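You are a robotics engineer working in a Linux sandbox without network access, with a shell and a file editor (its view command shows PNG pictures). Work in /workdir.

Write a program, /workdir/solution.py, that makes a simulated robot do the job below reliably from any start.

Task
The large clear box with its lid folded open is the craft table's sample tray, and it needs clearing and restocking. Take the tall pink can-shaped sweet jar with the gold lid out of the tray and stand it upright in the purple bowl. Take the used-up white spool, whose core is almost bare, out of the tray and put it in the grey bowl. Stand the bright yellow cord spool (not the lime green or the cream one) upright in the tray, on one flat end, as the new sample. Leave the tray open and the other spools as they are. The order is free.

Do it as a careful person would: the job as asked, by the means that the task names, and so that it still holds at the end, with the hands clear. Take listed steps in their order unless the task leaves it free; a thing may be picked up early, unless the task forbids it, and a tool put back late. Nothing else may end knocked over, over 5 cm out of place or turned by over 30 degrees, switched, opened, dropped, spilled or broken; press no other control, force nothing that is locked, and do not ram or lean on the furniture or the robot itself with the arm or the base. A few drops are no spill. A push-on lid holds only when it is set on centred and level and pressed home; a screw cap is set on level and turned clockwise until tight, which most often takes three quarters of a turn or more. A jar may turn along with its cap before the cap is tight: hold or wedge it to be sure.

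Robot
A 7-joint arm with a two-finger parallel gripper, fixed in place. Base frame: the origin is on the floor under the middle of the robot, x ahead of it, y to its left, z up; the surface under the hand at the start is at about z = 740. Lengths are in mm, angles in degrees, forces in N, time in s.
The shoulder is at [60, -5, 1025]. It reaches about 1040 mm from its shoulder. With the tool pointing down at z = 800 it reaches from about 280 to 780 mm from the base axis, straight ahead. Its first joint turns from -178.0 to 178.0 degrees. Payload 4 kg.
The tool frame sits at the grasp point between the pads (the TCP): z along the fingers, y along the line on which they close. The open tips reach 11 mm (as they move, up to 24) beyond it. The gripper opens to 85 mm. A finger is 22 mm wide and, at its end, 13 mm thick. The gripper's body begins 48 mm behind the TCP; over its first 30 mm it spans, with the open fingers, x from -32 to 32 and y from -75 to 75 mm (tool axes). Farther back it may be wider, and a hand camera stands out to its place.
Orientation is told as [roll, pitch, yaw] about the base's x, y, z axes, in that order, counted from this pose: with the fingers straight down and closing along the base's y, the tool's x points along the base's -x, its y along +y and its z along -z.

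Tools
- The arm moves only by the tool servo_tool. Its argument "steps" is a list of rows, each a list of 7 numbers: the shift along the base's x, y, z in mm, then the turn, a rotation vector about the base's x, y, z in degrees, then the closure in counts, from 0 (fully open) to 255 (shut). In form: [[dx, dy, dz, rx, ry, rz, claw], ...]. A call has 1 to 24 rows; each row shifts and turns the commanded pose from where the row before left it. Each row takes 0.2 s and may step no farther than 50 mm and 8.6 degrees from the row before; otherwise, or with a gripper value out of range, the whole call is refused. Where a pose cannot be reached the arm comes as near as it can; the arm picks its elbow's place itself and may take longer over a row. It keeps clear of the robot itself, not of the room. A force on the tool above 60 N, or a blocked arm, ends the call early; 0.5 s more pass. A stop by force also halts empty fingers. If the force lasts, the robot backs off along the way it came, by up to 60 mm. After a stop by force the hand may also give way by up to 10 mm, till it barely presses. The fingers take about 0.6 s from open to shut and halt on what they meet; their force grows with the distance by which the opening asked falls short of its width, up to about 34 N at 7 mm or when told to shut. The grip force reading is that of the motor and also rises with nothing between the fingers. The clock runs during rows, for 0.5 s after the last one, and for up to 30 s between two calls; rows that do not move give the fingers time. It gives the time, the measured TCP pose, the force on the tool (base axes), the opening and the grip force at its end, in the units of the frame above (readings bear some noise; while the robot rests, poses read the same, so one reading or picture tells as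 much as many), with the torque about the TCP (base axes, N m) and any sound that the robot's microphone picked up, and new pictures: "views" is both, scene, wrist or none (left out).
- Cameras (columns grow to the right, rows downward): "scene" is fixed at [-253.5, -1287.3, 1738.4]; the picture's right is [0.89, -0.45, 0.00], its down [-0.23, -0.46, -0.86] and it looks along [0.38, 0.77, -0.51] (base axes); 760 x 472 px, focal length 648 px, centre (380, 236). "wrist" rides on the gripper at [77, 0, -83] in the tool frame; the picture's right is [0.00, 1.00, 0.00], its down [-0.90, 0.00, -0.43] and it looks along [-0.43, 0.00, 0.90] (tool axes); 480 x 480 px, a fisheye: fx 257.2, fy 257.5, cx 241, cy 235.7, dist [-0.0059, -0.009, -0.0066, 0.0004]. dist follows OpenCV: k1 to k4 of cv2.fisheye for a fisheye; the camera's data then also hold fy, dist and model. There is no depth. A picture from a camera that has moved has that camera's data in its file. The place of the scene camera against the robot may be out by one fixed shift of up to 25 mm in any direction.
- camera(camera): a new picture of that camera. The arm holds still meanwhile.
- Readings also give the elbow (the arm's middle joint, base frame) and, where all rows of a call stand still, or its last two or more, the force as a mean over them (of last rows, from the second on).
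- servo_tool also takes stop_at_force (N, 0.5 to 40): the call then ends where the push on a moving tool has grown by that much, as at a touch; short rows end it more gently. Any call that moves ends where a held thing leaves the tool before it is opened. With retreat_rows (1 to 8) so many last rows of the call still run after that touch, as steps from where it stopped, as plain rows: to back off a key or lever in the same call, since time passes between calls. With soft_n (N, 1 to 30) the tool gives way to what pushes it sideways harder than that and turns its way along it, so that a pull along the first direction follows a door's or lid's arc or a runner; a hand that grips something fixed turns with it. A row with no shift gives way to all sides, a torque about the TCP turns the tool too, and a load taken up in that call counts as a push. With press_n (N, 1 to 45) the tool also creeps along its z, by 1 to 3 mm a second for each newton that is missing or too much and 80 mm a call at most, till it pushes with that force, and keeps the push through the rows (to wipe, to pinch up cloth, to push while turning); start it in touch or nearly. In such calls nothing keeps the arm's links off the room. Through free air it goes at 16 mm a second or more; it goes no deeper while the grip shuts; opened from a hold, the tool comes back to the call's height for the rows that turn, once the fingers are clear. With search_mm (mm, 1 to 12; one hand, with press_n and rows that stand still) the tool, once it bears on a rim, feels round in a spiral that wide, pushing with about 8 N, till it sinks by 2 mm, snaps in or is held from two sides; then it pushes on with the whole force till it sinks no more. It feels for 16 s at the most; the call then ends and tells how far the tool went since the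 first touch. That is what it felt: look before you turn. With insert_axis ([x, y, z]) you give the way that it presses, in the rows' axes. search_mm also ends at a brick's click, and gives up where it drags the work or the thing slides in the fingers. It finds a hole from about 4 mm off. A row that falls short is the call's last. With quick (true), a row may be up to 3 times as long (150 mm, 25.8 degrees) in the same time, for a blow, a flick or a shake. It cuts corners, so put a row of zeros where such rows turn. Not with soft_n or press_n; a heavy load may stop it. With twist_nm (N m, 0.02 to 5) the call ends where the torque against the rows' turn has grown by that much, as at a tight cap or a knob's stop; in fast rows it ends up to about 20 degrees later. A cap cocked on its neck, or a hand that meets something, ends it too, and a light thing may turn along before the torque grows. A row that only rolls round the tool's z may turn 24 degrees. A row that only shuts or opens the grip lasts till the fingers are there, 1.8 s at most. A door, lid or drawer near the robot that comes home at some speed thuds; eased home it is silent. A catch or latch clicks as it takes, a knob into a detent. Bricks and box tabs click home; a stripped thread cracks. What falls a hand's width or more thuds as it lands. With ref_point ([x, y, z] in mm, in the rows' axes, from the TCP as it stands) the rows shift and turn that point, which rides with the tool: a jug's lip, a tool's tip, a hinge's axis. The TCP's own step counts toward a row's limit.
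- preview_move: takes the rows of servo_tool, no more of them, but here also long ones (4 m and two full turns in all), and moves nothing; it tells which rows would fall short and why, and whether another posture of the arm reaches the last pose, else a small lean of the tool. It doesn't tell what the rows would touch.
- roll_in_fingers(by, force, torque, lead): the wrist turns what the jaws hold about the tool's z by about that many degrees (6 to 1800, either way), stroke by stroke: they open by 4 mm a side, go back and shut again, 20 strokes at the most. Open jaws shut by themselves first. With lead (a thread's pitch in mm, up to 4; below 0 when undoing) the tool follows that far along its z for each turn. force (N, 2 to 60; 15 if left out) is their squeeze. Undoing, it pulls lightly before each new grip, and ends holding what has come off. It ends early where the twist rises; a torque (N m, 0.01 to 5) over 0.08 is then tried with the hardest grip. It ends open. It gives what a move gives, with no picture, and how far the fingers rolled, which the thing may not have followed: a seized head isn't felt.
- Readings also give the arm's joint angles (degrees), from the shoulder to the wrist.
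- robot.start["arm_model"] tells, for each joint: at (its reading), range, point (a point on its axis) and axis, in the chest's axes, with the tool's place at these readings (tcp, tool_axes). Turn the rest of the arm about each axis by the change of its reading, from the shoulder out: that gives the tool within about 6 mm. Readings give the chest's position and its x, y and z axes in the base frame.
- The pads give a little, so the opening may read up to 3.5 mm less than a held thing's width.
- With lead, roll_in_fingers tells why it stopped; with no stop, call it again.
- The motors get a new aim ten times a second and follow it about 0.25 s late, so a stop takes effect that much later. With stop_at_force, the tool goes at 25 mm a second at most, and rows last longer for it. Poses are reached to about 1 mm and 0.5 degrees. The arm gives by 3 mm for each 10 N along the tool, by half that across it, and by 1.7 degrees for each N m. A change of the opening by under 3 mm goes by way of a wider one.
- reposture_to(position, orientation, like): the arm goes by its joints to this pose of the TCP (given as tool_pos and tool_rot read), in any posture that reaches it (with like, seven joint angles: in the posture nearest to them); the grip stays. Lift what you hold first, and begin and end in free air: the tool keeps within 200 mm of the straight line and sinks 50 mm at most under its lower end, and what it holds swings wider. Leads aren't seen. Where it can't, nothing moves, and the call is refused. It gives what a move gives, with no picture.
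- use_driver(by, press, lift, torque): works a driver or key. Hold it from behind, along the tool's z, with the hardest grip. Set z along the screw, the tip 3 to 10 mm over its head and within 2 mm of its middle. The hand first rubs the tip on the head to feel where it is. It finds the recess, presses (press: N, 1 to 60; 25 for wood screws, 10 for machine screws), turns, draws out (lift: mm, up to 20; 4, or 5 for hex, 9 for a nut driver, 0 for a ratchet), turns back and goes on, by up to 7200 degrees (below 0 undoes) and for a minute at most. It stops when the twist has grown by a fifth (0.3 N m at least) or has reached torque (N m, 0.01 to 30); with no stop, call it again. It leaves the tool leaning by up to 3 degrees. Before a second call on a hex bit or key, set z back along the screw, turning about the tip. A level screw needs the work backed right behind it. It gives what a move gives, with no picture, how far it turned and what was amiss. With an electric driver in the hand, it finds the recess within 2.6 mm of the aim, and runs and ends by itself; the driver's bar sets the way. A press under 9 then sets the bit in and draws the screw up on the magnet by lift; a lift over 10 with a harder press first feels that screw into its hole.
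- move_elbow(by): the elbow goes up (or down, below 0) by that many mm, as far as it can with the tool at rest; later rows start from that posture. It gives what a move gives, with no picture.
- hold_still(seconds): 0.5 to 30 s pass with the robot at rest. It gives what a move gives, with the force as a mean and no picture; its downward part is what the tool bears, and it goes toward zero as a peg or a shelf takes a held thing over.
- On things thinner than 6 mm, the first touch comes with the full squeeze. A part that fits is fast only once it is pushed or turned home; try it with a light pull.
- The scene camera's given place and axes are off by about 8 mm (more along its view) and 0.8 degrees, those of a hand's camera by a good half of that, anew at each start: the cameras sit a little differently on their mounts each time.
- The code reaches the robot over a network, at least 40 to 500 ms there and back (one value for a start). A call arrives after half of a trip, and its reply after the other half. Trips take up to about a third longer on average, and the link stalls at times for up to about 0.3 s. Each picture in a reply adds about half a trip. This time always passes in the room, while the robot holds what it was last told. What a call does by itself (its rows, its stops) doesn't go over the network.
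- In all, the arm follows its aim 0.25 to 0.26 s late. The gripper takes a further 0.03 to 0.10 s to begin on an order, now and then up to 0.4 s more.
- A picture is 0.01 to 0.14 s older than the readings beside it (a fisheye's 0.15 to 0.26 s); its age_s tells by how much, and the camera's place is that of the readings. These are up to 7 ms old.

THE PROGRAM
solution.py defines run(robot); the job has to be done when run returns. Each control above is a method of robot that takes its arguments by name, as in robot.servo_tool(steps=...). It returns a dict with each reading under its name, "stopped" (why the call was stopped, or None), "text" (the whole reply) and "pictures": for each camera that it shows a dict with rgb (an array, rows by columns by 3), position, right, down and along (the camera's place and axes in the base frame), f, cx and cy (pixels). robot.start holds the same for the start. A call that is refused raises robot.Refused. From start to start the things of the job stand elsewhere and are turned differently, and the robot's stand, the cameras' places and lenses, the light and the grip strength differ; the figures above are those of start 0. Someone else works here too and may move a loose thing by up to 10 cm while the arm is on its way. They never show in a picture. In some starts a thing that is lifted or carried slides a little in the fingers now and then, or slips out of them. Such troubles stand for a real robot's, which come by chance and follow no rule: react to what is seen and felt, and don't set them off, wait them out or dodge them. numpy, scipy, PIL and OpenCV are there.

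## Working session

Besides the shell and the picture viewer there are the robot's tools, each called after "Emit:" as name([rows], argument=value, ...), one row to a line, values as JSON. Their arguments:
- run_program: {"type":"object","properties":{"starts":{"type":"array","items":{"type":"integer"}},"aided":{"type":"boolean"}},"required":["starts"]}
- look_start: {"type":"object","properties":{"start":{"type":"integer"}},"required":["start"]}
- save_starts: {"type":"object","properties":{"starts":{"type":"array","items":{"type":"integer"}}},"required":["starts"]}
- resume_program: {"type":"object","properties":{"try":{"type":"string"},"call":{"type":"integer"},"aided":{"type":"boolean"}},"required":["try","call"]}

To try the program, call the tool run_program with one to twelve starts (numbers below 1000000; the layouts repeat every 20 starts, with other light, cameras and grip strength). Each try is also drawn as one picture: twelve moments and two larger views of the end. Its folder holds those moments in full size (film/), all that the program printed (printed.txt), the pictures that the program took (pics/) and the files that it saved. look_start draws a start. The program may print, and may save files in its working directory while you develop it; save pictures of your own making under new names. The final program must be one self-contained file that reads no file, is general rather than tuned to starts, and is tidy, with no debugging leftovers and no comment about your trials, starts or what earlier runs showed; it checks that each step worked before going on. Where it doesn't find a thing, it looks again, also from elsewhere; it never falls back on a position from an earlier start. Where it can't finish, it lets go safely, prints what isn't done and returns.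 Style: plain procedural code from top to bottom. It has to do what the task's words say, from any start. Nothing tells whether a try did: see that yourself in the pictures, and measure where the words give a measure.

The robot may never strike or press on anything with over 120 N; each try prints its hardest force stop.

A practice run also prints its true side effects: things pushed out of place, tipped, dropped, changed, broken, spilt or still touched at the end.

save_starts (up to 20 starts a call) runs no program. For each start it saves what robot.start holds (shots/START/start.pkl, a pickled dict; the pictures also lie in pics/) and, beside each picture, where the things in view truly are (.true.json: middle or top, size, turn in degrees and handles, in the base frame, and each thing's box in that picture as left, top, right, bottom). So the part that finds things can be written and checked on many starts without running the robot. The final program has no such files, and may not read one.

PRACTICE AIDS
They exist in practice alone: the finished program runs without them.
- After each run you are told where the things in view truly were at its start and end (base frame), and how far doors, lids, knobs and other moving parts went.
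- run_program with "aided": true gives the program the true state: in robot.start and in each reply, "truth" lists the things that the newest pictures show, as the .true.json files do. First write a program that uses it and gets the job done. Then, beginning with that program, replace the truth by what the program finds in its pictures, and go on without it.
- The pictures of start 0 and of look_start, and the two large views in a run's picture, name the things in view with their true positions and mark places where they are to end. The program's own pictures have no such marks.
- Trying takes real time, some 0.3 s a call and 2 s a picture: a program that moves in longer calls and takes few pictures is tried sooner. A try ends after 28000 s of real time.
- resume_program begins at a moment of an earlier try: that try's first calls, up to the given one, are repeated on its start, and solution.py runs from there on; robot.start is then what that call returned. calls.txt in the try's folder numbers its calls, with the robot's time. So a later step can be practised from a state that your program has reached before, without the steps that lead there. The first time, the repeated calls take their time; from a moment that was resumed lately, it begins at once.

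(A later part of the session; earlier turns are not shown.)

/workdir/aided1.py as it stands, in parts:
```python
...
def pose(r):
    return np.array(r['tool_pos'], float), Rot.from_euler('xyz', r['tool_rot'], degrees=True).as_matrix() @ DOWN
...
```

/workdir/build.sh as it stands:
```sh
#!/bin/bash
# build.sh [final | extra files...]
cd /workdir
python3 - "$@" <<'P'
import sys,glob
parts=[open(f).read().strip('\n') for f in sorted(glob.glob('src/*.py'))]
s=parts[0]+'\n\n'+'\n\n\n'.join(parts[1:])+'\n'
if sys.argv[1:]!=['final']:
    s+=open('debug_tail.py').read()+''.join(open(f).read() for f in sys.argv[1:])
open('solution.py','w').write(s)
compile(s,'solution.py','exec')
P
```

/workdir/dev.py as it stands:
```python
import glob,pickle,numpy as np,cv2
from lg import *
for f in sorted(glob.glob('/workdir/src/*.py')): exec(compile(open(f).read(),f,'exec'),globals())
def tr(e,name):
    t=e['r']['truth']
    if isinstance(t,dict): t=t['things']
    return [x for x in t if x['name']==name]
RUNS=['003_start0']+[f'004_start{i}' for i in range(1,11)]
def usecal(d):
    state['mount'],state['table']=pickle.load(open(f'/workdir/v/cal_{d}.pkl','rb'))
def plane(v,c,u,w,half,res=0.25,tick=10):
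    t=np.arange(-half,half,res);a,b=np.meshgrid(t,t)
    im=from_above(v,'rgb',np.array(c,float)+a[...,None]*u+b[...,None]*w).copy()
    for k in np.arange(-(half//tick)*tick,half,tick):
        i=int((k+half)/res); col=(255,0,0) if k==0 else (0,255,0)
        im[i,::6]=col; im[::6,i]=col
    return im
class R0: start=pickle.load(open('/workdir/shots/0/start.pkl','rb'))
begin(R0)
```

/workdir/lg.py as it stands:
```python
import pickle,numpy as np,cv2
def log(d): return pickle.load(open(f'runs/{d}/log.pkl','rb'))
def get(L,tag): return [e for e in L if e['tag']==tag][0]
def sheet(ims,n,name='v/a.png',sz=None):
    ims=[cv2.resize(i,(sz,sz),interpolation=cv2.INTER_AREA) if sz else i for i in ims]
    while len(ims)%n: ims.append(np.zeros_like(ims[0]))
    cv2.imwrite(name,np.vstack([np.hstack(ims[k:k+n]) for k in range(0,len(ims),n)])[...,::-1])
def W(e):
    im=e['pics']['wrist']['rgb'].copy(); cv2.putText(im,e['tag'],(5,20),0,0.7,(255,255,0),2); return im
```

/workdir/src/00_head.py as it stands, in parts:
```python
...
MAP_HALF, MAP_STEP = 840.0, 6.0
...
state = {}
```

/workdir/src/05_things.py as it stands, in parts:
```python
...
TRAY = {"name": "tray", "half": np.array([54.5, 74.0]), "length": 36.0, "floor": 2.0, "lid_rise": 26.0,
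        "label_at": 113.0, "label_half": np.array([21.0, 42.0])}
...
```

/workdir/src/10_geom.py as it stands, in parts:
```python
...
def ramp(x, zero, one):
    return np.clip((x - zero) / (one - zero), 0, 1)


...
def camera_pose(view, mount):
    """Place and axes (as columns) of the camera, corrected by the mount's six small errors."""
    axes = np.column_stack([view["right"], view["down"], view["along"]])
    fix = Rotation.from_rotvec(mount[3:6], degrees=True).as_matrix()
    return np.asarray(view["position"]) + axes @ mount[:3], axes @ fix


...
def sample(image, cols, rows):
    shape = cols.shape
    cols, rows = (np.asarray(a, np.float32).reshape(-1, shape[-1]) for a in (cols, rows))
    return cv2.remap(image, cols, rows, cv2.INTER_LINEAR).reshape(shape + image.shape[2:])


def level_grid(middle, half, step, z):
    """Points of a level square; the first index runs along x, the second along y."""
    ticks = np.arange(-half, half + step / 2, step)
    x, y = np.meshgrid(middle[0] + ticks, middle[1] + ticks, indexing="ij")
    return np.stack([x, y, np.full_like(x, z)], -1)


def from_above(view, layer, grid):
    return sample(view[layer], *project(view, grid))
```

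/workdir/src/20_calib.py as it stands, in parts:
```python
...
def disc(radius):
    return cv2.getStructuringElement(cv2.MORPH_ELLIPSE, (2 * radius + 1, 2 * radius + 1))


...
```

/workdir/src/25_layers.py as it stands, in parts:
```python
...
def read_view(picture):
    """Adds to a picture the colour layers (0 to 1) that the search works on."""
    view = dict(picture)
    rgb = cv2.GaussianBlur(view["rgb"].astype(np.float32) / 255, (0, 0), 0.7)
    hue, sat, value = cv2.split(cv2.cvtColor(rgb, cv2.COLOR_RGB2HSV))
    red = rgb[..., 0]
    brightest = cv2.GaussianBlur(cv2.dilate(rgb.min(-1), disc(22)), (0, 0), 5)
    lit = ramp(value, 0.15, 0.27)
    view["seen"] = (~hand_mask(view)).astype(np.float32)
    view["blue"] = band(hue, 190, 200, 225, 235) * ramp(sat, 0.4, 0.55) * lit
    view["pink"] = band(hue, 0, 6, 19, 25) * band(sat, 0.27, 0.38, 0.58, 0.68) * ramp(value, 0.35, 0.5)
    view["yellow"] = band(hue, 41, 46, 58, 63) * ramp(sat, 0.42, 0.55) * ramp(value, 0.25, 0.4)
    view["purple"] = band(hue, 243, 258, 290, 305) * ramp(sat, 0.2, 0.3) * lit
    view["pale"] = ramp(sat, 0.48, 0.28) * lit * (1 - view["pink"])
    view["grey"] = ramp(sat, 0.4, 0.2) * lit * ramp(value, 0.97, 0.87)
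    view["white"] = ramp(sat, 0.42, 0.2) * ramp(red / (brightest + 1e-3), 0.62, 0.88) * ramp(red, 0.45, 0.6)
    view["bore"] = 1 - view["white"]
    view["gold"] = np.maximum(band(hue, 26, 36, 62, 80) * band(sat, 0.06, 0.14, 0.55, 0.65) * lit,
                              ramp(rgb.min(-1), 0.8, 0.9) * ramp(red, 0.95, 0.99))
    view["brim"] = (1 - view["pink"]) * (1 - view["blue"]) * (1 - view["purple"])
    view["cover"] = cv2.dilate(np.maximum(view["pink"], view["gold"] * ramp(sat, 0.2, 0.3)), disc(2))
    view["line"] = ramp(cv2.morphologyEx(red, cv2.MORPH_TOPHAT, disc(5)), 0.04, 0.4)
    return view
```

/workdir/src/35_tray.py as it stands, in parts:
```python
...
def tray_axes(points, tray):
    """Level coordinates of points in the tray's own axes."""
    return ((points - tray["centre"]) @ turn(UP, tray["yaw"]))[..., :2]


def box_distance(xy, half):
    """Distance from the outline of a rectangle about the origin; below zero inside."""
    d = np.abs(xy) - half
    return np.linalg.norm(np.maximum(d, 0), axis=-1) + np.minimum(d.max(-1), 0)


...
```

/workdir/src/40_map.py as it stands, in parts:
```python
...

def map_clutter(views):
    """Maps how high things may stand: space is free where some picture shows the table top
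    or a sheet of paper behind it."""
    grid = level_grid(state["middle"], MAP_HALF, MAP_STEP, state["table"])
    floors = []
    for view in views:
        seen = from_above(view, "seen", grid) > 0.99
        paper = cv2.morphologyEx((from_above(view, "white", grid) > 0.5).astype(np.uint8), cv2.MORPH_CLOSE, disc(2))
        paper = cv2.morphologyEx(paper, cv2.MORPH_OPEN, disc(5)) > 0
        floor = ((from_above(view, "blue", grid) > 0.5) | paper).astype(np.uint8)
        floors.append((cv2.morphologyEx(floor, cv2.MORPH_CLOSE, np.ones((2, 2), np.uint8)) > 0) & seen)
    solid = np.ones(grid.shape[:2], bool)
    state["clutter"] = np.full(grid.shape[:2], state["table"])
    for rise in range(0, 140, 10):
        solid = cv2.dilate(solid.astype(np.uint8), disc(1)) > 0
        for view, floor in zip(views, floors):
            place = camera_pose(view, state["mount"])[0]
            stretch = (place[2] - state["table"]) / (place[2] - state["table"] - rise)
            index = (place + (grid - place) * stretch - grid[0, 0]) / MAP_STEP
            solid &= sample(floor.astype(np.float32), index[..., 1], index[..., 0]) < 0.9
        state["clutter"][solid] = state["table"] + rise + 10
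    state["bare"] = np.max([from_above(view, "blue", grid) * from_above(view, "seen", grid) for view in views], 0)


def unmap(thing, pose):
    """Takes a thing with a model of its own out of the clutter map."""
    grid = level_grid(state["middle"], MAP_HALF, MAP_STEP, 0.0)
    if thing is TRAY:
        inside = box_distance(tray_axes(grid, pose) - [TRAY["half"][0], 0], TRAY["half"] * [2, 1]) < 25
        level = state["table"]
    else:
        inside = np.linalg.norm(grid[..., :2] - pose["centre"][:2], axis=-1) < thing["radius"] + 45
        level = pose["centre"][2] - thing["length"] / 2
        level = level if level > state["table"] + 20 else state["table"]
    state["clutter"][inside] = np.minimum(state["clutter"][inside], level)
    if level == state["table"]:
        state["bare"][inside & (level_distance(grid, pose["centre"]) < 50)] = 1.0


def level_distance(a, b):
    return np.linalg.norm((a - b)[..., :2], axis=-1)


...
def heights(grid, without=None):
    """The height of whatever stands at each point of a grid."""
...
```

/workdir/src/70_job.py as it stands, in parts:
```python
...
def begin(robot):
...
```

View /workdir/v/a.png

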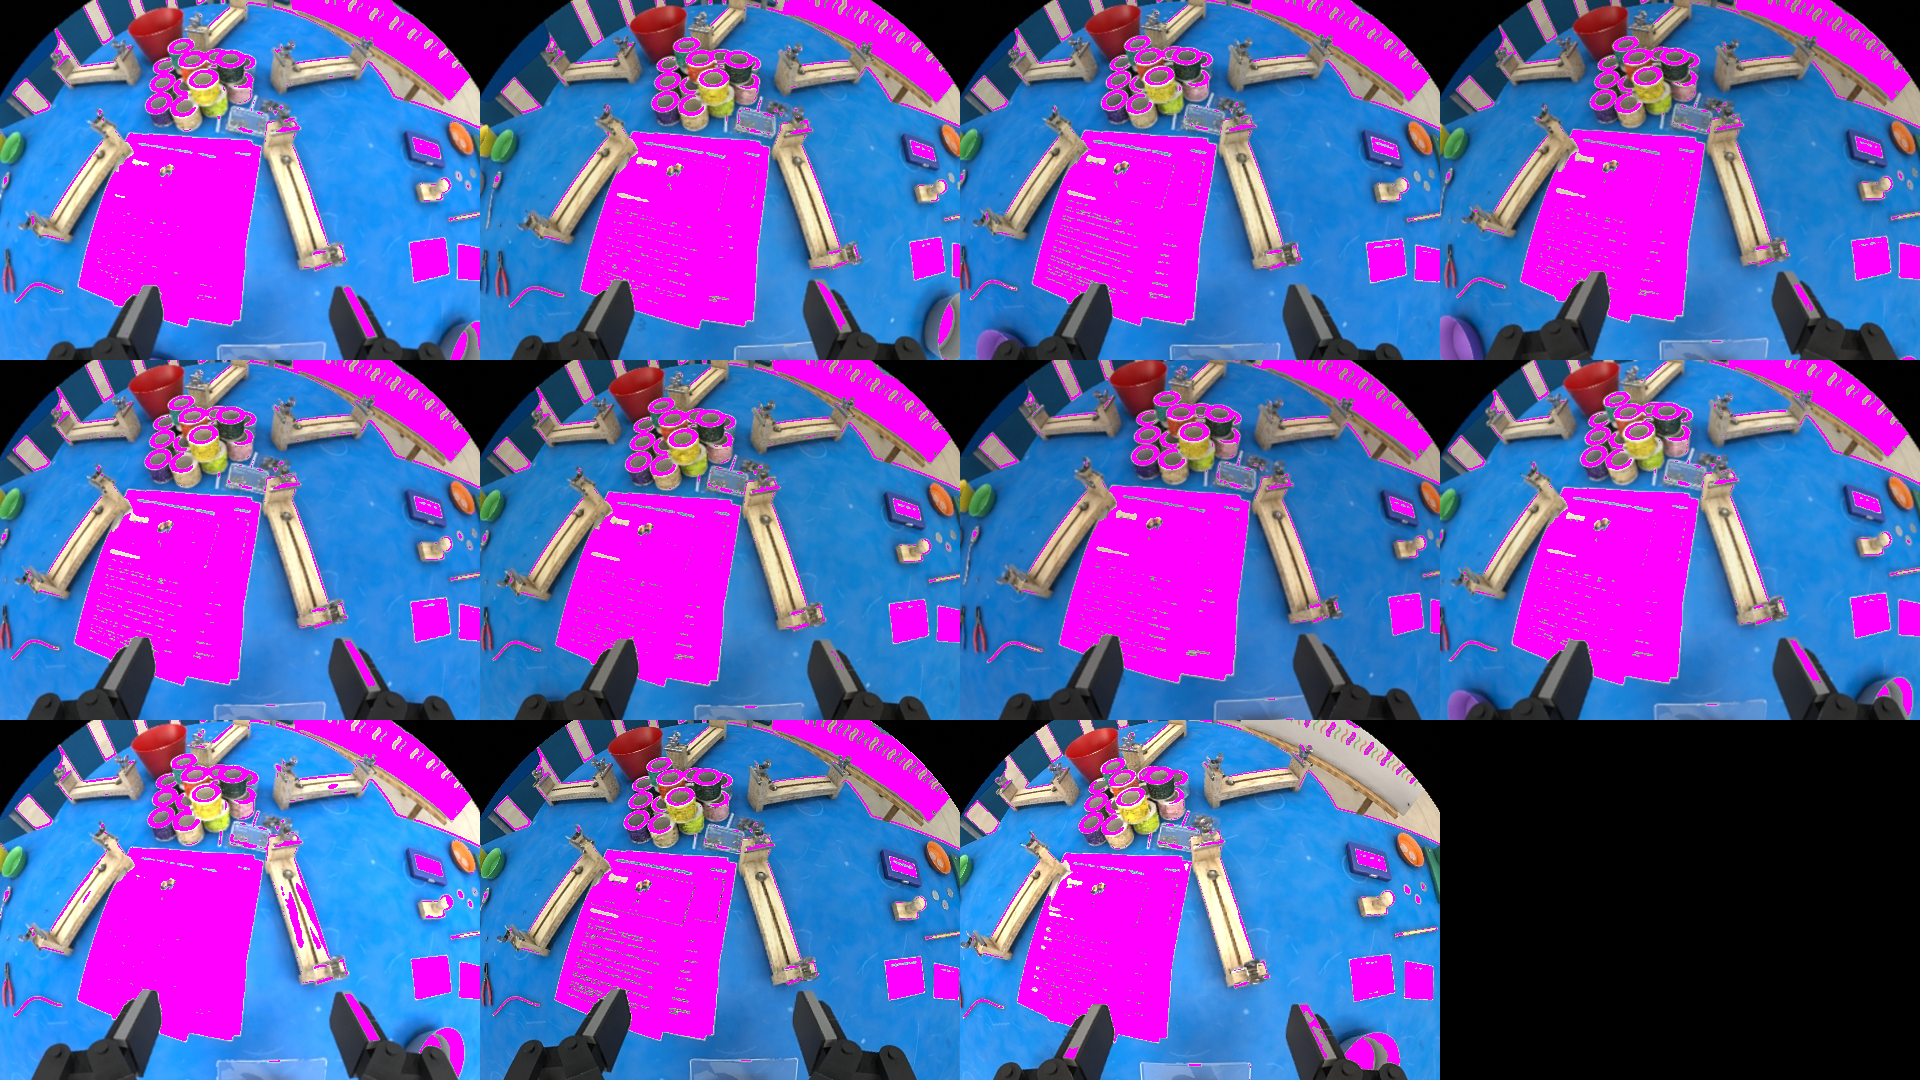

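```bash
cd /workdir && python3 - <<'E'
import re
p='src/25_layers.py';s=open(p).read()
s=s.replace('''    view["bore"] =''','''    view["paper"] = view["white"] * ramp(rgb[..., 2] / (red + 1e-3), 0.84, 0.9)
    view["bore"] =''')
open(p,'w').write(s)
p='src/40_map.py';s=open(p).read()
a=s.index('def map_clutter');b=s.index('def unmap')
s=s[:a]+'''def map_clutter(views):
    """Maps how high things may stand: space is free where some picture shows the table top
    or a sheet of paper behind it."""
    grid = level_grid(state["middle"], MAP_HALF, MAP_STEP, state["table"])
    floors, bare = [], np.zeros(grid.shape[:2], bool)
    for view in views:
        seen = from_above(view, "seen", grid) > 0.99
        paper = (from_above(view, "paper", grid) > 0.5).astype(np.uint8)
        paper = cv2.morphologyEx(cv2.morphologyEx(paper, cv2.MORPH_CLOSE, disc(2)), cv2.MORPH_OPEN, disc(5)) > 0
        blue = cv2.morphologyEx((from_above(view, "blue", grid) > 0.5).astype(np.uint8), cv2.MORPH_OPEN, disc(1)) > 0
        floors.append(((blue | paper) & seen).astype(np.float32))
        bare |= blue & seen
    outlines = cv2.findContours(bare.astype(np.uint8), cv2.RETR_EXTERNAL, cv2.CHAIN_APPROX_SIMPLE)[0]
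    solid = np.zeros(bare.shape, np.uint8)
    if outlines:
        cv2.fillConvexPoly(solid, cv2.convexHull(max(outlines, key=cv2.contourArea)), 1)
    solid = cv2.erode(solid, disc(4))
    clutter = np.full(bare.shape, state["table"])
    for rise in range(0, 140, 10):
        solid = cv2.dilate(solid, disc(rise // 10 % 2))
        for view, floor in zip(views, floors):
            place = camera_pose(view, state["mount"])[0]
            stretch = (place[2] - state["table"]) / (place[2] - state["table"] - rise)
            index = (place + (grid - place) * stretch - grid[0, 0]) / MAP_STEP
            solid &= sample(floor, index[..., 1], index[..., 0]) < 0.9
        clutter[solid > 0] = state["table"] + rise + 10
    state.update(clutter=clutter, bare=bare.astype(float))


'''+s[b:]
open(p,'w').write(s)
E
cat > t_map.py <<'E'
from dev import *
import time
o=[]
for d in ['004_start7','004_start1','004_start8','004_start5']:
    L=log(d);begin(R0);usecal(d)
    views=[read_view(get(L,t)['pics']['wrist']) for t in ['start','v1','v2','v3','v4']]
    map_clutter(views)
    g=level_grid([600,50],600,1.75,740)
    h=heights(g)
    o.append(cv2.applyColorMap(np.clip((h-740)*1.8,0,255).astype(np.uint8),cv2.COLORMAP_JET)[...,::-1])
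sheet(o,2)
E
python3 t_map.py
```

```text
(no output)
```

View /workdir/v/a.png

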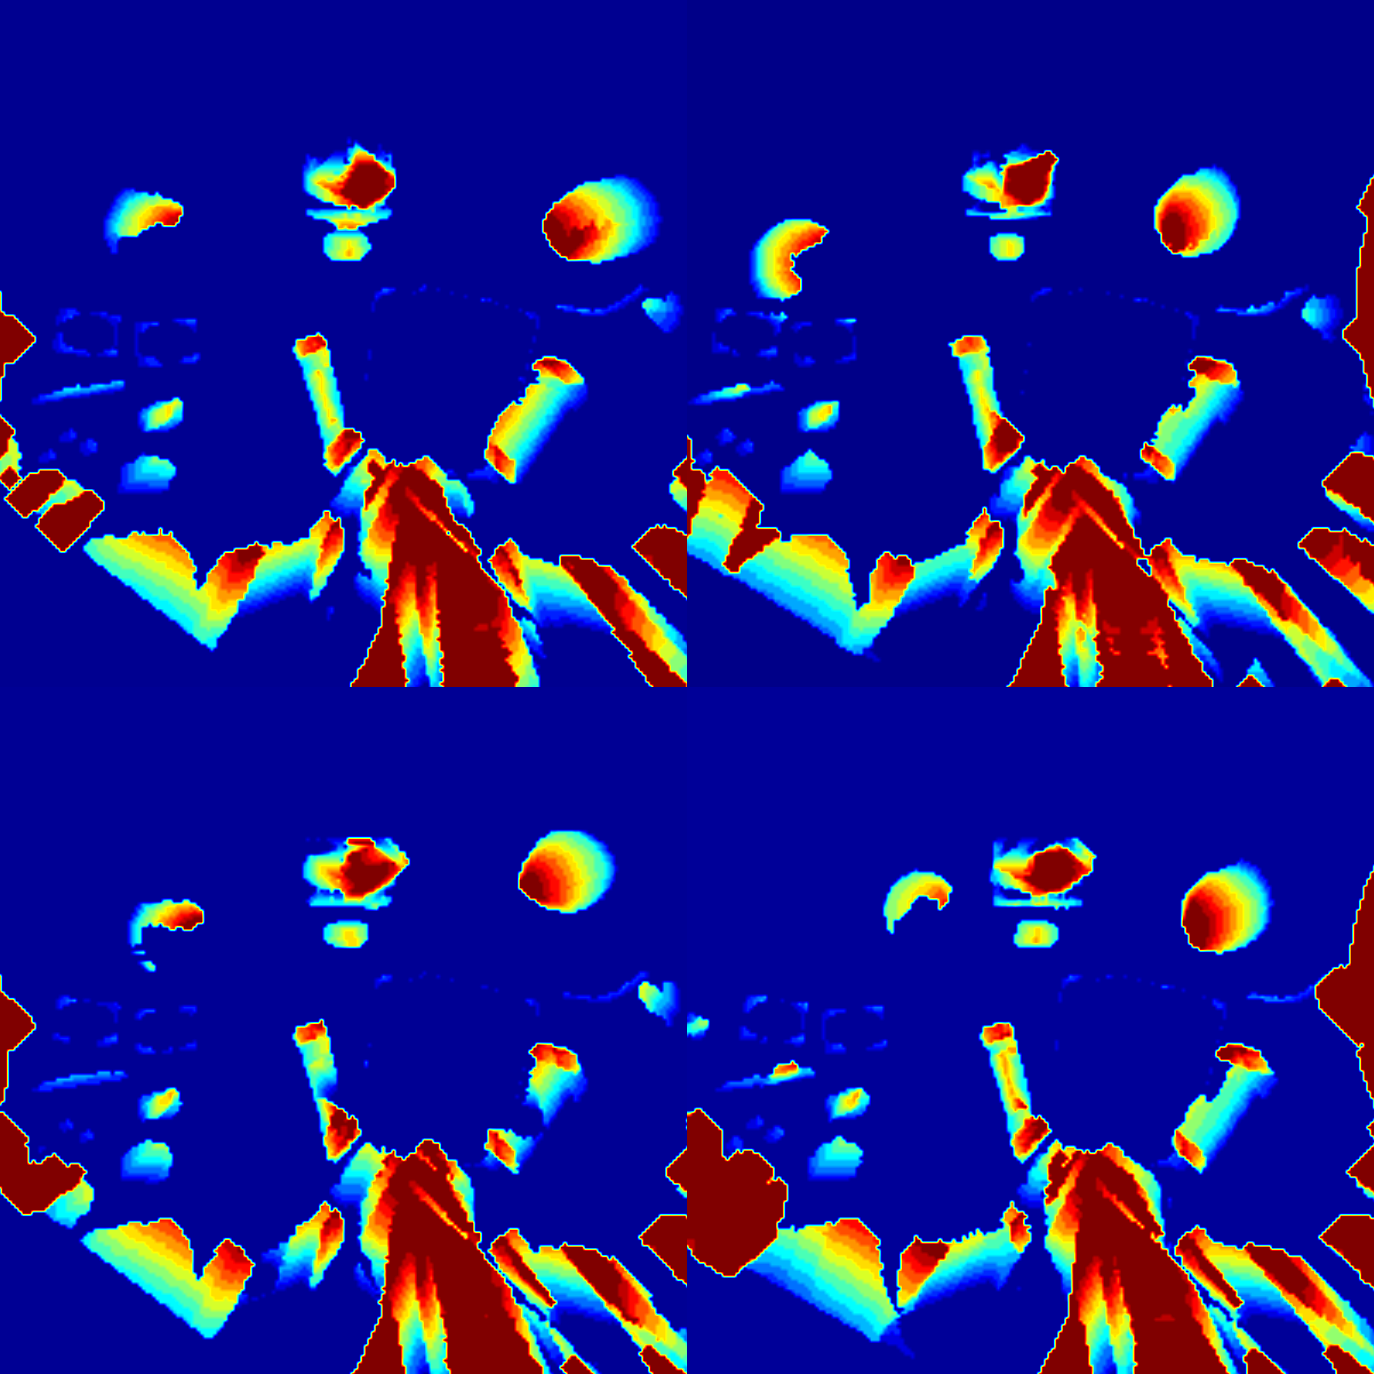

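```bash
cd /workdir && python3 - <<'E'
p='src/40_map.py';s=open(p).read()
a=s.index('def unmap');b=s.index('def level_distance')
s=s[:a]+'''def unmap(thing, pose):
    """Takes a thing with a model of its own out of the clutter map. Round a thing that stands
    on a pile, the map is cut to the level of its foot; find_neighbours adds what is higher."""
    grid = level_grid(state["middle"], MAP_HALF, MAP_STEP, 0.0)
    foot, away = pose["centre"][2] - thing["length"] / 2, level_distance(grid, pose["centre"])
    if foot > state["table"] + 20:
        state["clutter"][away < 110] = np.minimum(state["clutter"][away < 110], foot)
        return
    if thing is TRAY:
        inside = box_distance(tray_axes(grid, pose) - [TRAY["half"][0], 0], TRAY["half"] * [2, 1]) < 40
    else:
        inside = away < thing["radius"] + 55
    state["clutter"][inside], state["bare"][inside] = state["table"], 1.0


'''+s[b:]
open(p,'w').write(s)
E
./build.sh; cat > tt.sh <<'E'
#!/bin/bash
# tt.sh run-folder : trace
cat runs/$1/trace.txt | cut -c1-${2:-230}
E
chmod +x tt.sh; ls runs
```

```text
002_start0
003_start0
004_start1
004_start10
004_start2
004_start3
004_start4
004_start5
004_start6
004_start7
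004_start8
004_start9
```

Emit:
run_program(starts=[0], aided=true)

```text
start 0: the program crashed; ended at 301 s after 82 calls; force stops 0; side effects: none; picture: runs/005_start0/film.png
truly, at the start (base frame, mm): sealed fruit drop jar middle [320.0, 93.0, 807.0], turned -90.0 degrees; kit bowl middle [387.0, 242.0, 765.0], turned -16.0 degrees; used-up cord spool middle [320.0, 17.0, 765.0], turned -90.0 degrees; slop bowl middle [400.0, -343.0, 770.0], turned 71.0 degrees; cord spool middle [882.0, 165.0, 808.0], turned -90.0 degrees; card box middle [320.0, 60.0, 758.0], turned -90.0 degrees; second jig outer clip lever middle [595.0, -10.0, 829.0], turned to -2.0 degrees (shut -2.0, open 24.0); workshop card middle [600.0, -260.0, 740.0], turned -85.0 degrees; letter clip middle [612.0, -5.0, 839.0], turned 15.0 degrees; workshop card middle [585.0, -400.0, 740.0], turned -97.0 degrees; rubber stamp middle [730.0, -270.0, 775.0], turned -84.0 degrees; card box lid middle [431.0, 60.0, 783.0], turned to 170.0 degrees (shut 0.0, open 170.0); pencil middle [690.0, -410.0, 744.0], turned -82.0 degrees; bracelet jig middle [696.0, 19.0, 784.0], turned 15.0 degrees; second jig sliding post middle [727.0, 27.0, 784.0], slid to 0.0 (shut 0.0, open 140.0); spare clip lever middle [591.0, -527.0, 752.0], turned to -35.0 degrees (shut -35.0, open 24.0)
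truly, at the end (base frame, mm): sealed fruit drop jar middle [387.0, 241.0, 809.0], turned -85.0 degrees; kit bowl middle [387.0, 242.0, 765.0], turned -15.0 degrees; used-up cord spool middle [324.0, 29.0, 765.0], turned -89.0 degrees; slop bowl middle [400.0, -343.0, 770.0], turned 71.0 degrees; cord spool middle [882.0, 165.0, 808.0], turned -90.0 degrees; card box middle [323.0, 72.0, 758.0], turned -89.0 degrees; second jig inner clip lever middle [781.0, 41.0, 829.0], turned to -2.0 degrees (shut -2.0, open 24.0); letter clip middle [798.0, 45.0, 839.0], turned 15.0 degrees; complex bracelet instruction sheet middle [670.0, 198.0, 740.0]; simple bracelet instruction sheet middle [670.0, 201.0, 740.0]; first jig inner clip lever middle [801.0, 332.0, 829.0], turned to -2.0 degrees (shut -2.0, open 24.0); letter clip middle [816.0, 322.0, 839.0], turned -34.0 degrees; braid bracelet instruction sheet middle [673.0, 254.0, 741.0]; second jig wing nut middle [755.0, 35.0, 787.0], turned to 0.0 degrees (shut 0.0, open 180.0); second jig sliding post middle [727.0, 27.0, 784.0], slid to 0.0 (shut 0.0, open 140.0); first jig wing nut middle [779.0, 347.0, 787.0], turned to 0.0 degrees (shut 0.0, open 180.0)
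truly, parts that move: second jig outer clip lever turns from -2 (shut) to 24 (open) degrees: -2 at the start, -2 to -2 on the way, -2 at the end; card box lid turns from 0 (shut) to 170 (open) degrees: 170 at the start, 170 to 170 on the way, 170 at the end; second jig sliding post slides from 0 (shut) to 140 (open) mm: 0 at the start, 0 to 0 on the way, 0 at the end; spare clip lever turns from -35 (shut) to 24 (open) degrees: -35 at the start, -35 to -35 on the way, -35 at the end; second jig inner clip lever turns from -2 (shut) to 24 (open) degrees: -2 at the start, -2 to -2 on the way, -2 at the end; second jig wing nut turns from 0 (shut) to 180 (open) degrees: 0 at the start, 0 to 0 on the way, 0 at the end; first jig outer clip lever turns from -2 (shut) to 24 (open) degrees: -2 at the start, -2 to -2 on the way, -2 at the end; first jig sliding post slides from 0 (shut) to 140 (open) mm: 0 at the start, 0 to 0 on the way, 0 at the end
Traceback (most recent call last):
  File "solution.py", line 1249, in run
    try: (_TEST if '_TEST' in globals() else _run)(_Proxy(robot))
         ~~~~~~~~~~~~~~~~~~~~~~~~~~~~~~~~~~~~~~~~~^^^^^^^^^^^^^^^
  File "solution.py", line 1187, in run
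    elif not move_into(robot, thing, goal):
             ~~~~~~~~~^^^^^^^^^^^^^^^^^^^^
  File "solution.py", line 1214, in g
    t = time.process_time(); r = f(*a, **k)
                                 ~^^^^^^^^^
  File "solution.py", line 1172, in move_into
    state["neighbours"] = list(find_neighbours(views, pose))
                               ~~~~~~~~~~~~~~~^^^^^^^^^^^^^
  File "solution.py", line 1218, in g
    _say(f'  {name}', ' '.join(_short(x) for x in a if isinstance(x, dict) and 'name' in x), '->', _short(r), extra, f'[{time.process_time() - t:.1f}s]')
                                                                                                   ~~~~~~^^^
  File "solution.py", line 1206, in _short
    if x.shape == (3, 3): return 'rpy' + str(np.round(Rotation.from_matrix(x @ FINGERS_DOWN).as_euler('xyz', degrees=True)).astype(int).tolist())
                                                      ~~~~~~~~~~~~~~~~~~~~^^^^^^^^^^^^^^^^^^
  File "scipy/spatial/transform/_rotation.pyx", line 1143, in scipy.spatial.transform._rotation.Rotation.from_matrix
ValueError: Non-positive determinant (left-handed or null coordinate frame) in rotation matrix 0: [[-931.204751    122.37688296 -810.17183716]
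 [-934.204751    187.37688296 -810.17183716]
 [-980.204751    214.37688296 -810.17183716]].
```

```bash
cd /workdir && sed -i 's/if x.shape == (3, 3):/if x.shape == (3, 3) and np.abs(x).max() <= 1.01:/' debug_tail.py && ./tt.sh 005_start0; wc -l solution.py
```

```text
0 start 0 P t0.0 [496.9, -219.8, 1023.4] [0, 0, 0] j3 36 j7 -139 Fz 0.0 gap 85.1    | jar [320, 93, 807] tilt 0 | kit bowl [387, 242, 765] tilt 0 | used-up [320, 17, 765] tilt 0 | slop bowl [400, -343, 770] tilt 0 | cord spool [88
1 repos 0 - t5.7 [490.0, -190.5, 1039.9] [0, 0, 100] j3 16 j7 -51 Fz 0.6 gap 85.1   
2 servo 2 P t6.8 [489.6, -189.1, 1040.0] [0, 0, 100] j3 16 j7 -50 Fz 0.9 gap 85.1   
3 servo 12 P t10.4 [480.1, 1.6, 1079.7] [0, 8, -180] j3 -3 j7 0 Fz 0.2 gap 85.1   
4 servo 5 P t12.7 [570.0, 60.4, 1020.4] [0, 36, -180] j3 -2 j7 -23 Fz -0.1 gap 85.1   
5 servo 14 P t16.7 [489.9, 281.4, 1039.6] [0, 0, -95] j3 -28 j7 41 Fz -0.1 gap 85.1   
  calibrate  -> 476 [-2.0,-2.5,-3.5,0.0,-0.3,-0.5]741.62 [4.9s]
  find_goal tray -> {centre=[321.5,61.0,759.6] yaw=0.00 match=1.18}  [5.2s]
  find_goal purple bowl -> {centre=[387.2,242.8,767.1] axis=[0.0,0.0,1.0] match=0.81}  [2.7s]
  find_goal grey bowl -> {centre=[34.1,-0.9,772.1] axis=[0.0,0.0,1.0] match=0.97}  [3.4s]
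  find_thing sweet jar -> {centre=[318.8,92.7,807.7] axis=[0.0,0.0,1.0] match=0.67}  [10.8s]
  find_thing used-up spool -> {centre=[320.2,17.3,765.6] axis=[0.0,0.0,1.0] match=0.77}  [4.5s]
  find_thing yellow spool -> {centre=[882.0,165.8,809.1] axis=[0.0,0.0,1.0] match=0.66}  [12.9s]
6 servo 14 P t50.5 [285.3, 140.1, 935.9] [0, 0, -160] j3 -18 j7 -13 Fz -1.1 gap 85.1   
7 servo 7 P t53.2 [321.6, 36.1, 936.3] [0, 0, -160] j3 -7 j7 12 Fz -1.0 gap 85.1   
  find_thing sweet jar -> {centre=[320.2,92.4,806.9] axis=[0.0,0.0,1.0] match=0.74}  [1.6s]
  find_goal purple bowl -> {centre=[386.4,241.3,767.1] axis=[0.0,0.0,1.0] match=0.94}  [0.9s]
  is_in sweet jar purple bowl -> False  [0.0s]
  plan_grasp sweet jar -> {pose=([320.2,92.4,835.9],rpy[0, 0, -162]) axis=[0.0,0.0,1.0]}  [1.2s]
8 servo 5 P t59.3 [319.2, 92.5, 904.9] [0, 0, -162] j3 -12 j7 -4 Fz -0.3 gap 85.1   
  has_moved sweet jar -> 0.31  [0.4s]
9 servo 3 - t61.5 [320.9, 92.6, 891.8] [0, 0, -162] j3 -12 j7 -4 Fz 0.4 gap 85.1   
10 servo 13 P t64.9 [320.5, 92.8, 836.1] [0, 0, -162] j3 -10 j7 -8 Fz 0.0 gap 85.1   
  has_moved sweet jar -> 0.59  [0.3s]
11 servo 3 - t67.7 [320.6, 92.6, 836.3] [0, 0, -162] j3 -10 j7 -8 Fz 0.7 gap 69.3   
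  pick sweet jar -> {thing=sweet jar centre=[-0.2,0.0,29.4] axis=[-0.0,-0.0,-1.0]}  [2.5s]
  plan_set_down  -> {rest=([386.7,241.4,840.0],rpy[0, 0, -162])}  [1.0s]
12 servo 13 P t71.3 [347.7, 155.2, 901.6] [0, 0, -162] j3 -13 j7 -16 Fz -0.4 gap 0.0 stopped in row 9: the held thing left the tool; the commande   | jar [326, 110, 807] tilt 0 | used-up [324, 28, 765] tilt 0 | card box [324, 71, 
  place purple bowl -> True  [1.2s]
13 servo 5 - t73.4 [333.4, 168.7, 969.9] [0, 0, -158] j3 -16 j7 -13 Fz 0.0 gap 0.0   
14 servo 6 P t76.0 [306.9, 195.5, 936.2] [0, 0, -152] j3 -19 j7 -15 Fz -0.6 gap 85.4   
15 servo 11 P t79.4 [358.9, 98.1, 936.6] [0, 0, -152] j3 -11 j7 7 Fz 0.1 gap 85.4   
  find_thing sweet jar -> {centre=[325.7,108.9,806.3] axis=[0.0,0.0,1.0] match=0.77}  [1.6s]
  find_goal purple bowl -> {centre=[387.2,241.4,767.1] axis=[0.0,0.0,1.0] match=0.96}  [0.8s]
  is_in sweet jar purple bowl -> False  [0.0s]
  plan_grasp sweet jar -> {pose=([325.7,108.9,835.3],rpy[0, 0, -156]) axis=[0.0,0.0,1.0]}  [1.1s]
16 servo 5 P t85.3 [325.4, 107.7, 903.9] [0, 0, -156] j3 -12 j7 -2 Fz -0.1 gap 85.4   
  has_moved sweet jar -> 0.75  [0.3s]
17 servo 3 - t87.4 [325.1, 109.4, 892.3] [0, 0, -156] j3 -11 j7 -3 Fz 0.3 gap 85.4   
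18 servo 13 P t90.8 [324.6, 110.3, 835.5] [0, 0, -156] j3 -10 j7 -7 Fz -1.0 gap 85.4   
  has_moved sweet jar -> 1.46  [0.3s]
19 servo 3 - t93.0 [324.4, 110.0, 835.1] [0, 0, -156] j3 -10 j7 -6 Fz 1.3 gap 69.5   
  pick sweet jar -> {thing=sweet jar centre=[1.0,0.0,28.8] axis=[-0.01,0.0,-1.0]}  [2.2s]
  plan_set_down  -> {rest=([386.2,241.0,839.6],rpy[0, 0, -156])}  [0.8s]
20 servo 12 P t97.2 [384.6, 240.3, 901.2] [0, 0, -156] j3 -13 j7 -19 Fz -4.1 gap 69.5    | jar [385, 240, 873] tilt 0
  check_load  -> None {thing=sweet jar centre=[1.2,0.0,22.2] axis=[0.04,-0.0,-1.0]} [0.2s]
  find_goal purple bowl -> {centre=[387.5,241.7,767.1] axis=[0.0,0.0,1.0] match=0.97}  [0.4s]
  plan_set_down  -> {rest=([386.5,241.2,834.2],rpy[0, 0, -156])}  [0.7s]
21 servo 16 - t102.8 [386.3, 240.7, 837.2] [0, 0, -156] j3 -11 j7 -21 Fz -1.9 gap 69.5 stopped in row 16: the force on the tool changed by as much    | jar [387, 241, 809] tilt 0
22 servo 3 - t104.4 [386.3, 240.6, 837.2] [0, 0, -156] j3 -11 j7 -21 Fz 0.4 gap 84.8   
  place purple bowl -> True  [2.6s]
23 servo 12 P t107.7 [343.4, 277.8, 936.9] [0, 0, -143] j3 -18 j7 -15 Fz -0.5 gap 84.8   
24 servo 7 P t110.3 [408.3, 188.4, 935.8] [0, 0, -143] j3 -15 j7 2 Fz 0.0 gap 84.8   
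  find_thing sweet jar -> {centre=[386.9,240.9,808.6] axis=[0.0,0.0,1.0] match=0.78}  [1.5s]
  find_goal purple bowl -> {centre=[387.4,242.0,767.1] axis=[0.0,0.0,1.0] match=0.95}  [0.8s]
  is_in sweet jar purple bowl -> True  [0.0s]
  move_into sweet jar purple bowl -> True  [18.2s]
25 servo 9 P t116.0 [302.1, 71.9, 936.9] [0, 0, -176] j3 -7 j7 -13 Fz 0.4 gap 84.8   
26 servo 7 P t118.6 [309.2, -38.2, 936.8] [0, 0, -176] j3 5 j7 13 Fz 0.0 gap 84.8   
  find_thing used-up spool -> {centre=[323.9,28.7,766.4] axis=[0.0,0.0,1.0] match=0.90}  [1.8s]
  plan_grasp used-up spool -> {pose=([323.9,28.7,780.4],rpy[0, 0, -120]) axis=[0.0,0.0,1.0]}  [1.6s]
27 servo 12 P t125.6 [323.7, 29.7, 829.4] [0, 0, -120] j3 -6 j7 48 Fz -0.1 gap 64.9   
  has_moved used-up spool -> 0.75  [0.3s]
28 servo 3 - t127.7 [325.0, 29.2, 817.0] [0, 0, -120] j3 -6 j7 48 Fz 0.7 gap 64.9   
29 servo 9 P t130.0 [324.3, 29.3, 793.3] [0, 0, -120] j3 -4 j7 46 Fz 1.1 gap 64.9 stopped in row 7: the force on the tool changed by as much a  
  pick used-up spool -> None  [2.3s]
30 servo 7 - t132.6 [315.8, 52.6, 873.0] [0, 0, -144] j3 -2 j7 24 Fz -0.1 gap 64.9   
31 servo 8 P t135.4 [303.9, 82.3, 936.8] [0, 0, -174] j3 -2 j7 -12 Fz 0.4 gap 85.0   
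32 servo 7 P t138.1 [315.9, -27.2, 936.2] [0, 0, -174] j3 10 j7 14 Fz -0.1 gap 85.0   
  find_thing used-up spool -> {centre=[324.2,28.9,767.0] axis=[0.0,0.0,1.0] match=0.92}  [1.7s]
  plan_grasp used-up spool -> {pose=([324.2,28.9,781.0],rpy[0, 0, -120]) axis=[0.0,0.0,1.0]}  [2.8s]
33 servo 11 P t146.1 [324.9, 29.0, 829.1] [0, 0, -120] j3 -2 j7 53 Fz -0.2 gap 65.0   
  has_moved used-up spool -> 1.11  [0.4s]
34 servo 3 - t148.2 [324.3, 29.3, 818.1] [0, 0, -120] j3 -2 j7 53 Fz 0.1 gap 65.0   
35 servo 9 P t150.6 [324.9, 30.3, 792.8] [0, 0, -120] j3 -1 j7 52 Fz 2.2 gap 65.0 stopped in row 8: the force on the tool changed by as much a  
  pick used-up spool -> None  [3.5s]
36 servo 7 - t153.0 [314.9, 53.9, 872.8] [0, 0, -144] j3 4 j7 26 Fz 0.5 gap 65.0   
37 servo 8 P t155.6 [302.4, 82.3, 936.1] [0, 0, -173] j3 4 j7 -11 Fz -0.1 gap 85.0   
38 servo 7 P t158.2 [315.2, -26.3, 936.5] [0, 0, -173] j3 16 j7 14 Fz 0.1 gap 85.0   
  find_thing used-up spool -> {centre=[323.7,28.8,766.2] axis=[0.0,0.0,1.0] match=0.91}  [2.3s]
  plan_grasp used-up spool -> {pose=([323.7,28.8,780.2],rpy[0, 0, -120]) axis=[0.0,0.0,1.0]}  [2.1s]
39 servo 11 P t166.1 [323.1, 28.9, 829.6] [0, 0, -120] j3 3 j7 56 Fz 0.3 gap 65.2   
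  has_moved used-up spool -> 0.45  [0.3s]
40 servo 3 - t168.2 [323.5, 29.0, 816.6] [0, 0, -120] j3 2 j7 57 Fz 0.3 gap 65.2   
41 servo 9 P t170.5 [324.5, 28.5, 793.3] [0, 0, -120] j3 2 j7 57 Fz 1.9 gap 65.2 stopped in row 7: the force on the tool changed by as much a  
  pick used-up spool -> None  [2.8s]
42 servo 7 - t173.1 [321.0, 4.3, 873.3] [0, 0, -144] j3 10 j7 40 Fz -0.2 gap 65.2   
43 servo 8 P t175.7 [315.3, -26.8, 936.7] [0, 0, -174] j3 15 j7 14 Fz 0.5 gap 85.3   
44 servo 7 P t178.3 [303.9, 82.8, 935.5] [0, 0, -174] j3 3 j7 -12 Fz -0.5 gap 85.3   
  find_thing used-up spool -> {centre=[324.2,28.8,766.0] axis=[0.0,0.0,1.0] match=0.91}  [1.6s]
  plan_grasp used-up spool -> {pose=([324.2,28.8,780.0],rpy[0, 0, -120]) axis=[0.0,0.0,1.0]}  [2.7s]
45 servo 11 P t186.1 [324.2, 29.0, 828.2] [0, 0, -120] j3 -2 j7 53 Fz 1.1 gap 65.3   
  has_moved used-up spool -> 0.29  [0.3s]
46 servo 3 - t188.1 [323.6, 29.7, 816.9] [0, 0, -120] j3 -2 j7 53 Fz 0.2 gap 65.3   
47 servo 9 P t190.3 [324.5, 28.6, 793.3] [0, 0, -120] j3 -2 j7 53 Fz 1.5 gap 65.6 stopped in row 7: the force on the tool changed by as much a  
  pick used-up spool -> None  [3.3s]
48 servo 7 - t192.8 [319.9, 4.1, 873.6] [0, 0, -144] j3 4 j7 38 Fz 0.1 gap 65.1   
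49 servo 8 P t195.4 [316.0, -26.4, 936.4] [0, 0, -174] j3 10 j7 13 Fz 0.4 gap 85.5   
50 servo 7 P t197.9 [303.1, 81.9, 936.3] [0, 0, -174] j3 -2 j7 -12 Fz 1.4 gap 85.5   
  find_thing used-up spool -> {centre=[323.2,28.6,765.6] axis=[0.0,0.0,1.0] match=0.93}  [1.5s]
  plan_grasp used-up spool -> {pose=([323.2,28.6,779.6],rpy[0, 0, -120]) axis=[0.0,0.0,1.0]}  [1.6s]
51 servo 11 P t204.4 [323.3, 28.9, 828.5] [0, 0, -120] j3 -6 j7 50 Fz -0.6 gap 64.9   
  has_moved used-up spool -> 0.40  [0.3s]
52 servo 3 - t206.4 [323.3, 28.6, 816.5] [0, 0, -120] j3 -6 j7 49 Fz -0.1 gap 64.9   
53 servo 9 P t208.5 [323.6, 28.6, 793.1] [0, 0, -120] j3 -4 j7 48 Fz 1.0 gap 65.6 stopped in row 7: the force on the tool changed by as much a  
  pick used-up spool -> None  [2.1s]
54 servo 7 - t211.0 [318.9, 3.2, 874.3] [0, 0, -144] j3 -1 j7 36 Fz 0.1 gap 65.2   
55 servo 8 P t213.6 [313.7, -26.5, 936.1] [0, 0, -174] j3 5 j7 13 Fz -0.5 gap 85.5   
56 servo 7 P t216.2 [301.7, 82.8, 936.6] [0, 0, -174] j3 -7 j7 -12 Fz 0.3 gap 85.5   
  find_thing used-up spool -> {centre=[323.4,28.8,766.1] axis=[0.0,0.0,1.0] match=0.92}  [1.7s]
  plan_grasp used-up spool -> {pose=([323.4,28.8,780.1],rpy[0, 0, -120]) axis=[0.0,0.0,1.0]}  [1.8s]
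57 servo 11 P t223.1 [322.4, 29.1, 828.5] [0, 0, -120] j3 -10 j7 46 Fz 0.1 gap 65.1   
  has_moved used-up spool -> 0.82  [0.4s]
58 servo 3 - t225.2 [324.6, 29.1, 817.6] [0, 0, -120] j3 -9 j7 45 Fz -0.2 gap 65.1   
59 servo 9 P t227.4 [324.0, 28.2, 793.4] [0, 0, -120] j3 -6 j7 43 Fz 0.2 gap 65.1 stopped in row 7: the force on the tool changed by as much a  
  pick used-up spool -> None  [2.5s]
60 servo 7 - t229.9 [319.9, 3.3, 873.8] [0, 0, -144] j3 -5 j7 34 Fz -0.1 gap 65.1   
61 servo 8 P t232.5 [314.7, -27.6, 935.9] [0, 0, -174] j3 0 j7 13 Fz -0.4 gap 85.3   
62 servo 7 P t235.1 [302.5, 81.2, 936.7] [0, 0, -174] j3 -12 j7 -12 Fz -0.1 gap 85.3   
  find_thing used-up spool -> {centre=[323.7,28.7,766.2] axis=[0.0,0.0,1.0] match=0.93}  [1.4s]
  plan_grasp used-up spool -> {pose=([323.7,28.7,780.2],rpy[0, 0, -120]) axis=[0.0,0.0,1.0]}  [1.7s]
63 servo 11 P t241.7 [323.8, 28.3, 828.4] [0, 0, -120] j3 -13 j7 43 Fz 0.2 gap 65.4   
  has_moved used-up spool -> 0.19  [0.3s]
64 servo 3 - t243.8 [323.6, 28.9, 817.9] [0, 0, -120] j3 -12 j7 42 Fz 0.5 gap 65.4   
65 servo 9 P t246.1 [324.0, 28.4, 793.2] [0, 0, -120] j3 -9 j7 40 Fz 1.7 gap 65.4 stopped in row 7: the force on the tool changed by as much a  
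  pick used-up spool -> None  [2.3s]
66 servo 7 - t248.5 [319.7, 4.2, 872.8] [0, 0, -144] j3 -9 j7 33 Fz 0.7 gap 65.4   
67 servo 8 P t251.1 [315.7, -26.6, 935.8] [0, 0, -174] j3 -4 j7 13 Fz -0.4 gap 84.9   
68 servo 7 P t253.8 [302.9, 82.3, 936.1] [0, 0, -174] j3 -15 j7 -12 Fz 0.5 gap 84.9   
  find_thing used-up spool -> {centre=[323.9,28.6,766.5] axis=[0.0,0.0,1.0] match=0.93}  [1.6s]
  plan_grasp used-up spool -> {pose=([323.9,28.6,780.5],rpy[0, 0, -120]) axis=[0.0,0.0,1.0]}  [1.8s]
69 servo 11 P t260.5 [323.3, 28.7, 829.4] [0, 0, -120] j3 -16 j7 41 Fz -0.9 gap 65.2   
  has_moved used-up spool -> 0.41  [0.3s]
70 servo 3 - t262.6 [324.6, 30.0, 816.8] [0, 0, -120] j3 -15 j7 40 Fz -1.0 gap 65.2   
71 servo 9 P t264.8 [323.9, 29.4, 793.5] [0, 0, -120] j3 -11 j7 37 Fz 1.2 gap 65.2 stopped in row 7: the force on the tool changed by as much a  
  pick used-up spool -> None  [2.4s]
72 servo 7 - t267.2 [314.6, 53.8, 874.1] [0, 0, -144] j3 -14 j7 20 Fz 0.0 gap 65.2   
73 servo 8 P t269.8 [302.8, 81.7, 936.2] [0, 0, -174] j3 -13 j7 -12 Fz 0.3 gap 85.2   
74 servo 7 P t272.4 [315.6, -28.4, 936.1] [0, 0, -174] j3 -1 j7 13 Fz -0.7 gap 85.2   
  find_thing used-up spool -> {centre=[323.8,28.6,766.0] axis=[0.0,0.0,1.0] match=0.93}  [1.7s]
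  plan_grasp used-up spool -> {pose=([323.8,28.6,780.0],rpy[0, 0, -120]) axis=[0.0,0.0,1.0]}  [1.8s]
75 servo 11 P t279.3 [324.9, 27.8, 828.6] [0, 0, -120] j3 -10 j7 46 Fz -0.4 gap 65.1   
  has_moved used-up spool -> 0.42  [0.3s]
76 servo 3 - t281.3 [323.8, 28.9, 816.7] [0, 0, -120] j3 -10 j7 44 Fz -0.3 gap 65.1   
77 servo 9 P t283.6 [324.3, 28.7, 793.4] [0, 0, -120] j3 -7 j7 42 Fz 2.1 gap 65.1 stopped in row 7: the force on the tool changed by as much a  
  pick used-up spool -> None  [2.4s]
78 servo 8 - t286.2 [313.4, 57.9, 882.5] [0, 0, -149] j3 -6 j7 17 Fz 0.9 gap 65.1   
79 servo 8 P t288.8 [303.9, 82.0, 936.0] [0, 0, -174] j3 -6 j7 -12 Fz -0.3 gap 85.3   
80 servo 7 P t291.4 [315.4, -26.5, 935.8] [0, 0, -174] j3 6 j7 12 Fz -0.2 gap 85.3   
  find_thing used-up spool -> {centre=[323.9,28.5,766.1] axis=[0.0,0.0,1.0] match=0.91}  [1.5s]
  move_into used-up spool grey bowl -> False  [46.4s]
81 servo 20 P t298.2 [731.9, 78.4, 935.3] [0, 36, -169] j3 -3 j7 14 Fz 0.6 gap 85.3   
82 servo 7 P t300.9 [709.8, 187.1, 935.3] [0, 36, -169] j3 9 j7 0 Fz -0.5 gap 85.3   
  find_thing yellow spool -> {centre=[881.2,164.4,810.2] axis=[0.0,0.0,1.0] match=0.68}  [1.8s]
Traceback (most recent call last):
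  File "solution.py", line 1249, in run
    try: (_TEST if '_TEST' in globals() else _run)(_Proxy(robot))
         ~~~~~~~~~~~~~~~~~~~~~~~~~~~~~~~~~~~~~~~~~^^^^^^^^^^^^^^^
  File "solution.py", line 1187, in run
    elif not move_into(robot, thing, goal):
             ~~~~~~~~~^^^^^^^^^^^^^^^^^^^^
  File "solution.py", line 1214, in g
    t = time.process_time(); r = f(*a, **k)
                                 ~^^^^^^^^^
  File "solution.py", line 1172, in move_into
    state["neighbours"] = list(find_neighbours(views, pose))
                               ~~~~~~~~~~~~~~~^^^^^^^^^^^^^
  File "solution.py", line 1218, in g
    _say(f'  {name}', ' '.join(_short(x) for x in a if isinstance(x, dict) and 'name' in x), '->', _short(r), extra, f'[{time.process_time() - t:.1f}s]')
                                                                                                   ~~~~~~^^^
  File "solution.py", line 1206, in _short
    if x.shape == (3, 3): return 'rpy' + str(np.round(Rotation.from_matrix(x @ FINGERS_DOWN).as_euler('xyz', degrees=True)).astype(int).tolist())
                                                      ~~~~~~~~~~~~~~~~~~~~^^^^^^^^^^^^^^^^^^
  File "scipy/spatial/transform/_rotation.pyx", line 1143, in scipy.spatial.transform._rotation.Rotation.from_matrix
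ValueError: Non-positive determinant (left-handed or null coordinate frame) in rotation matrix 0: [[-931.204751    122.37688296 -810.17183716]
 [-934.204751    187.37688296 -810.17183716]
 [-980.204751    214.37688296 -810.17183716]].

1252 solution.py
```

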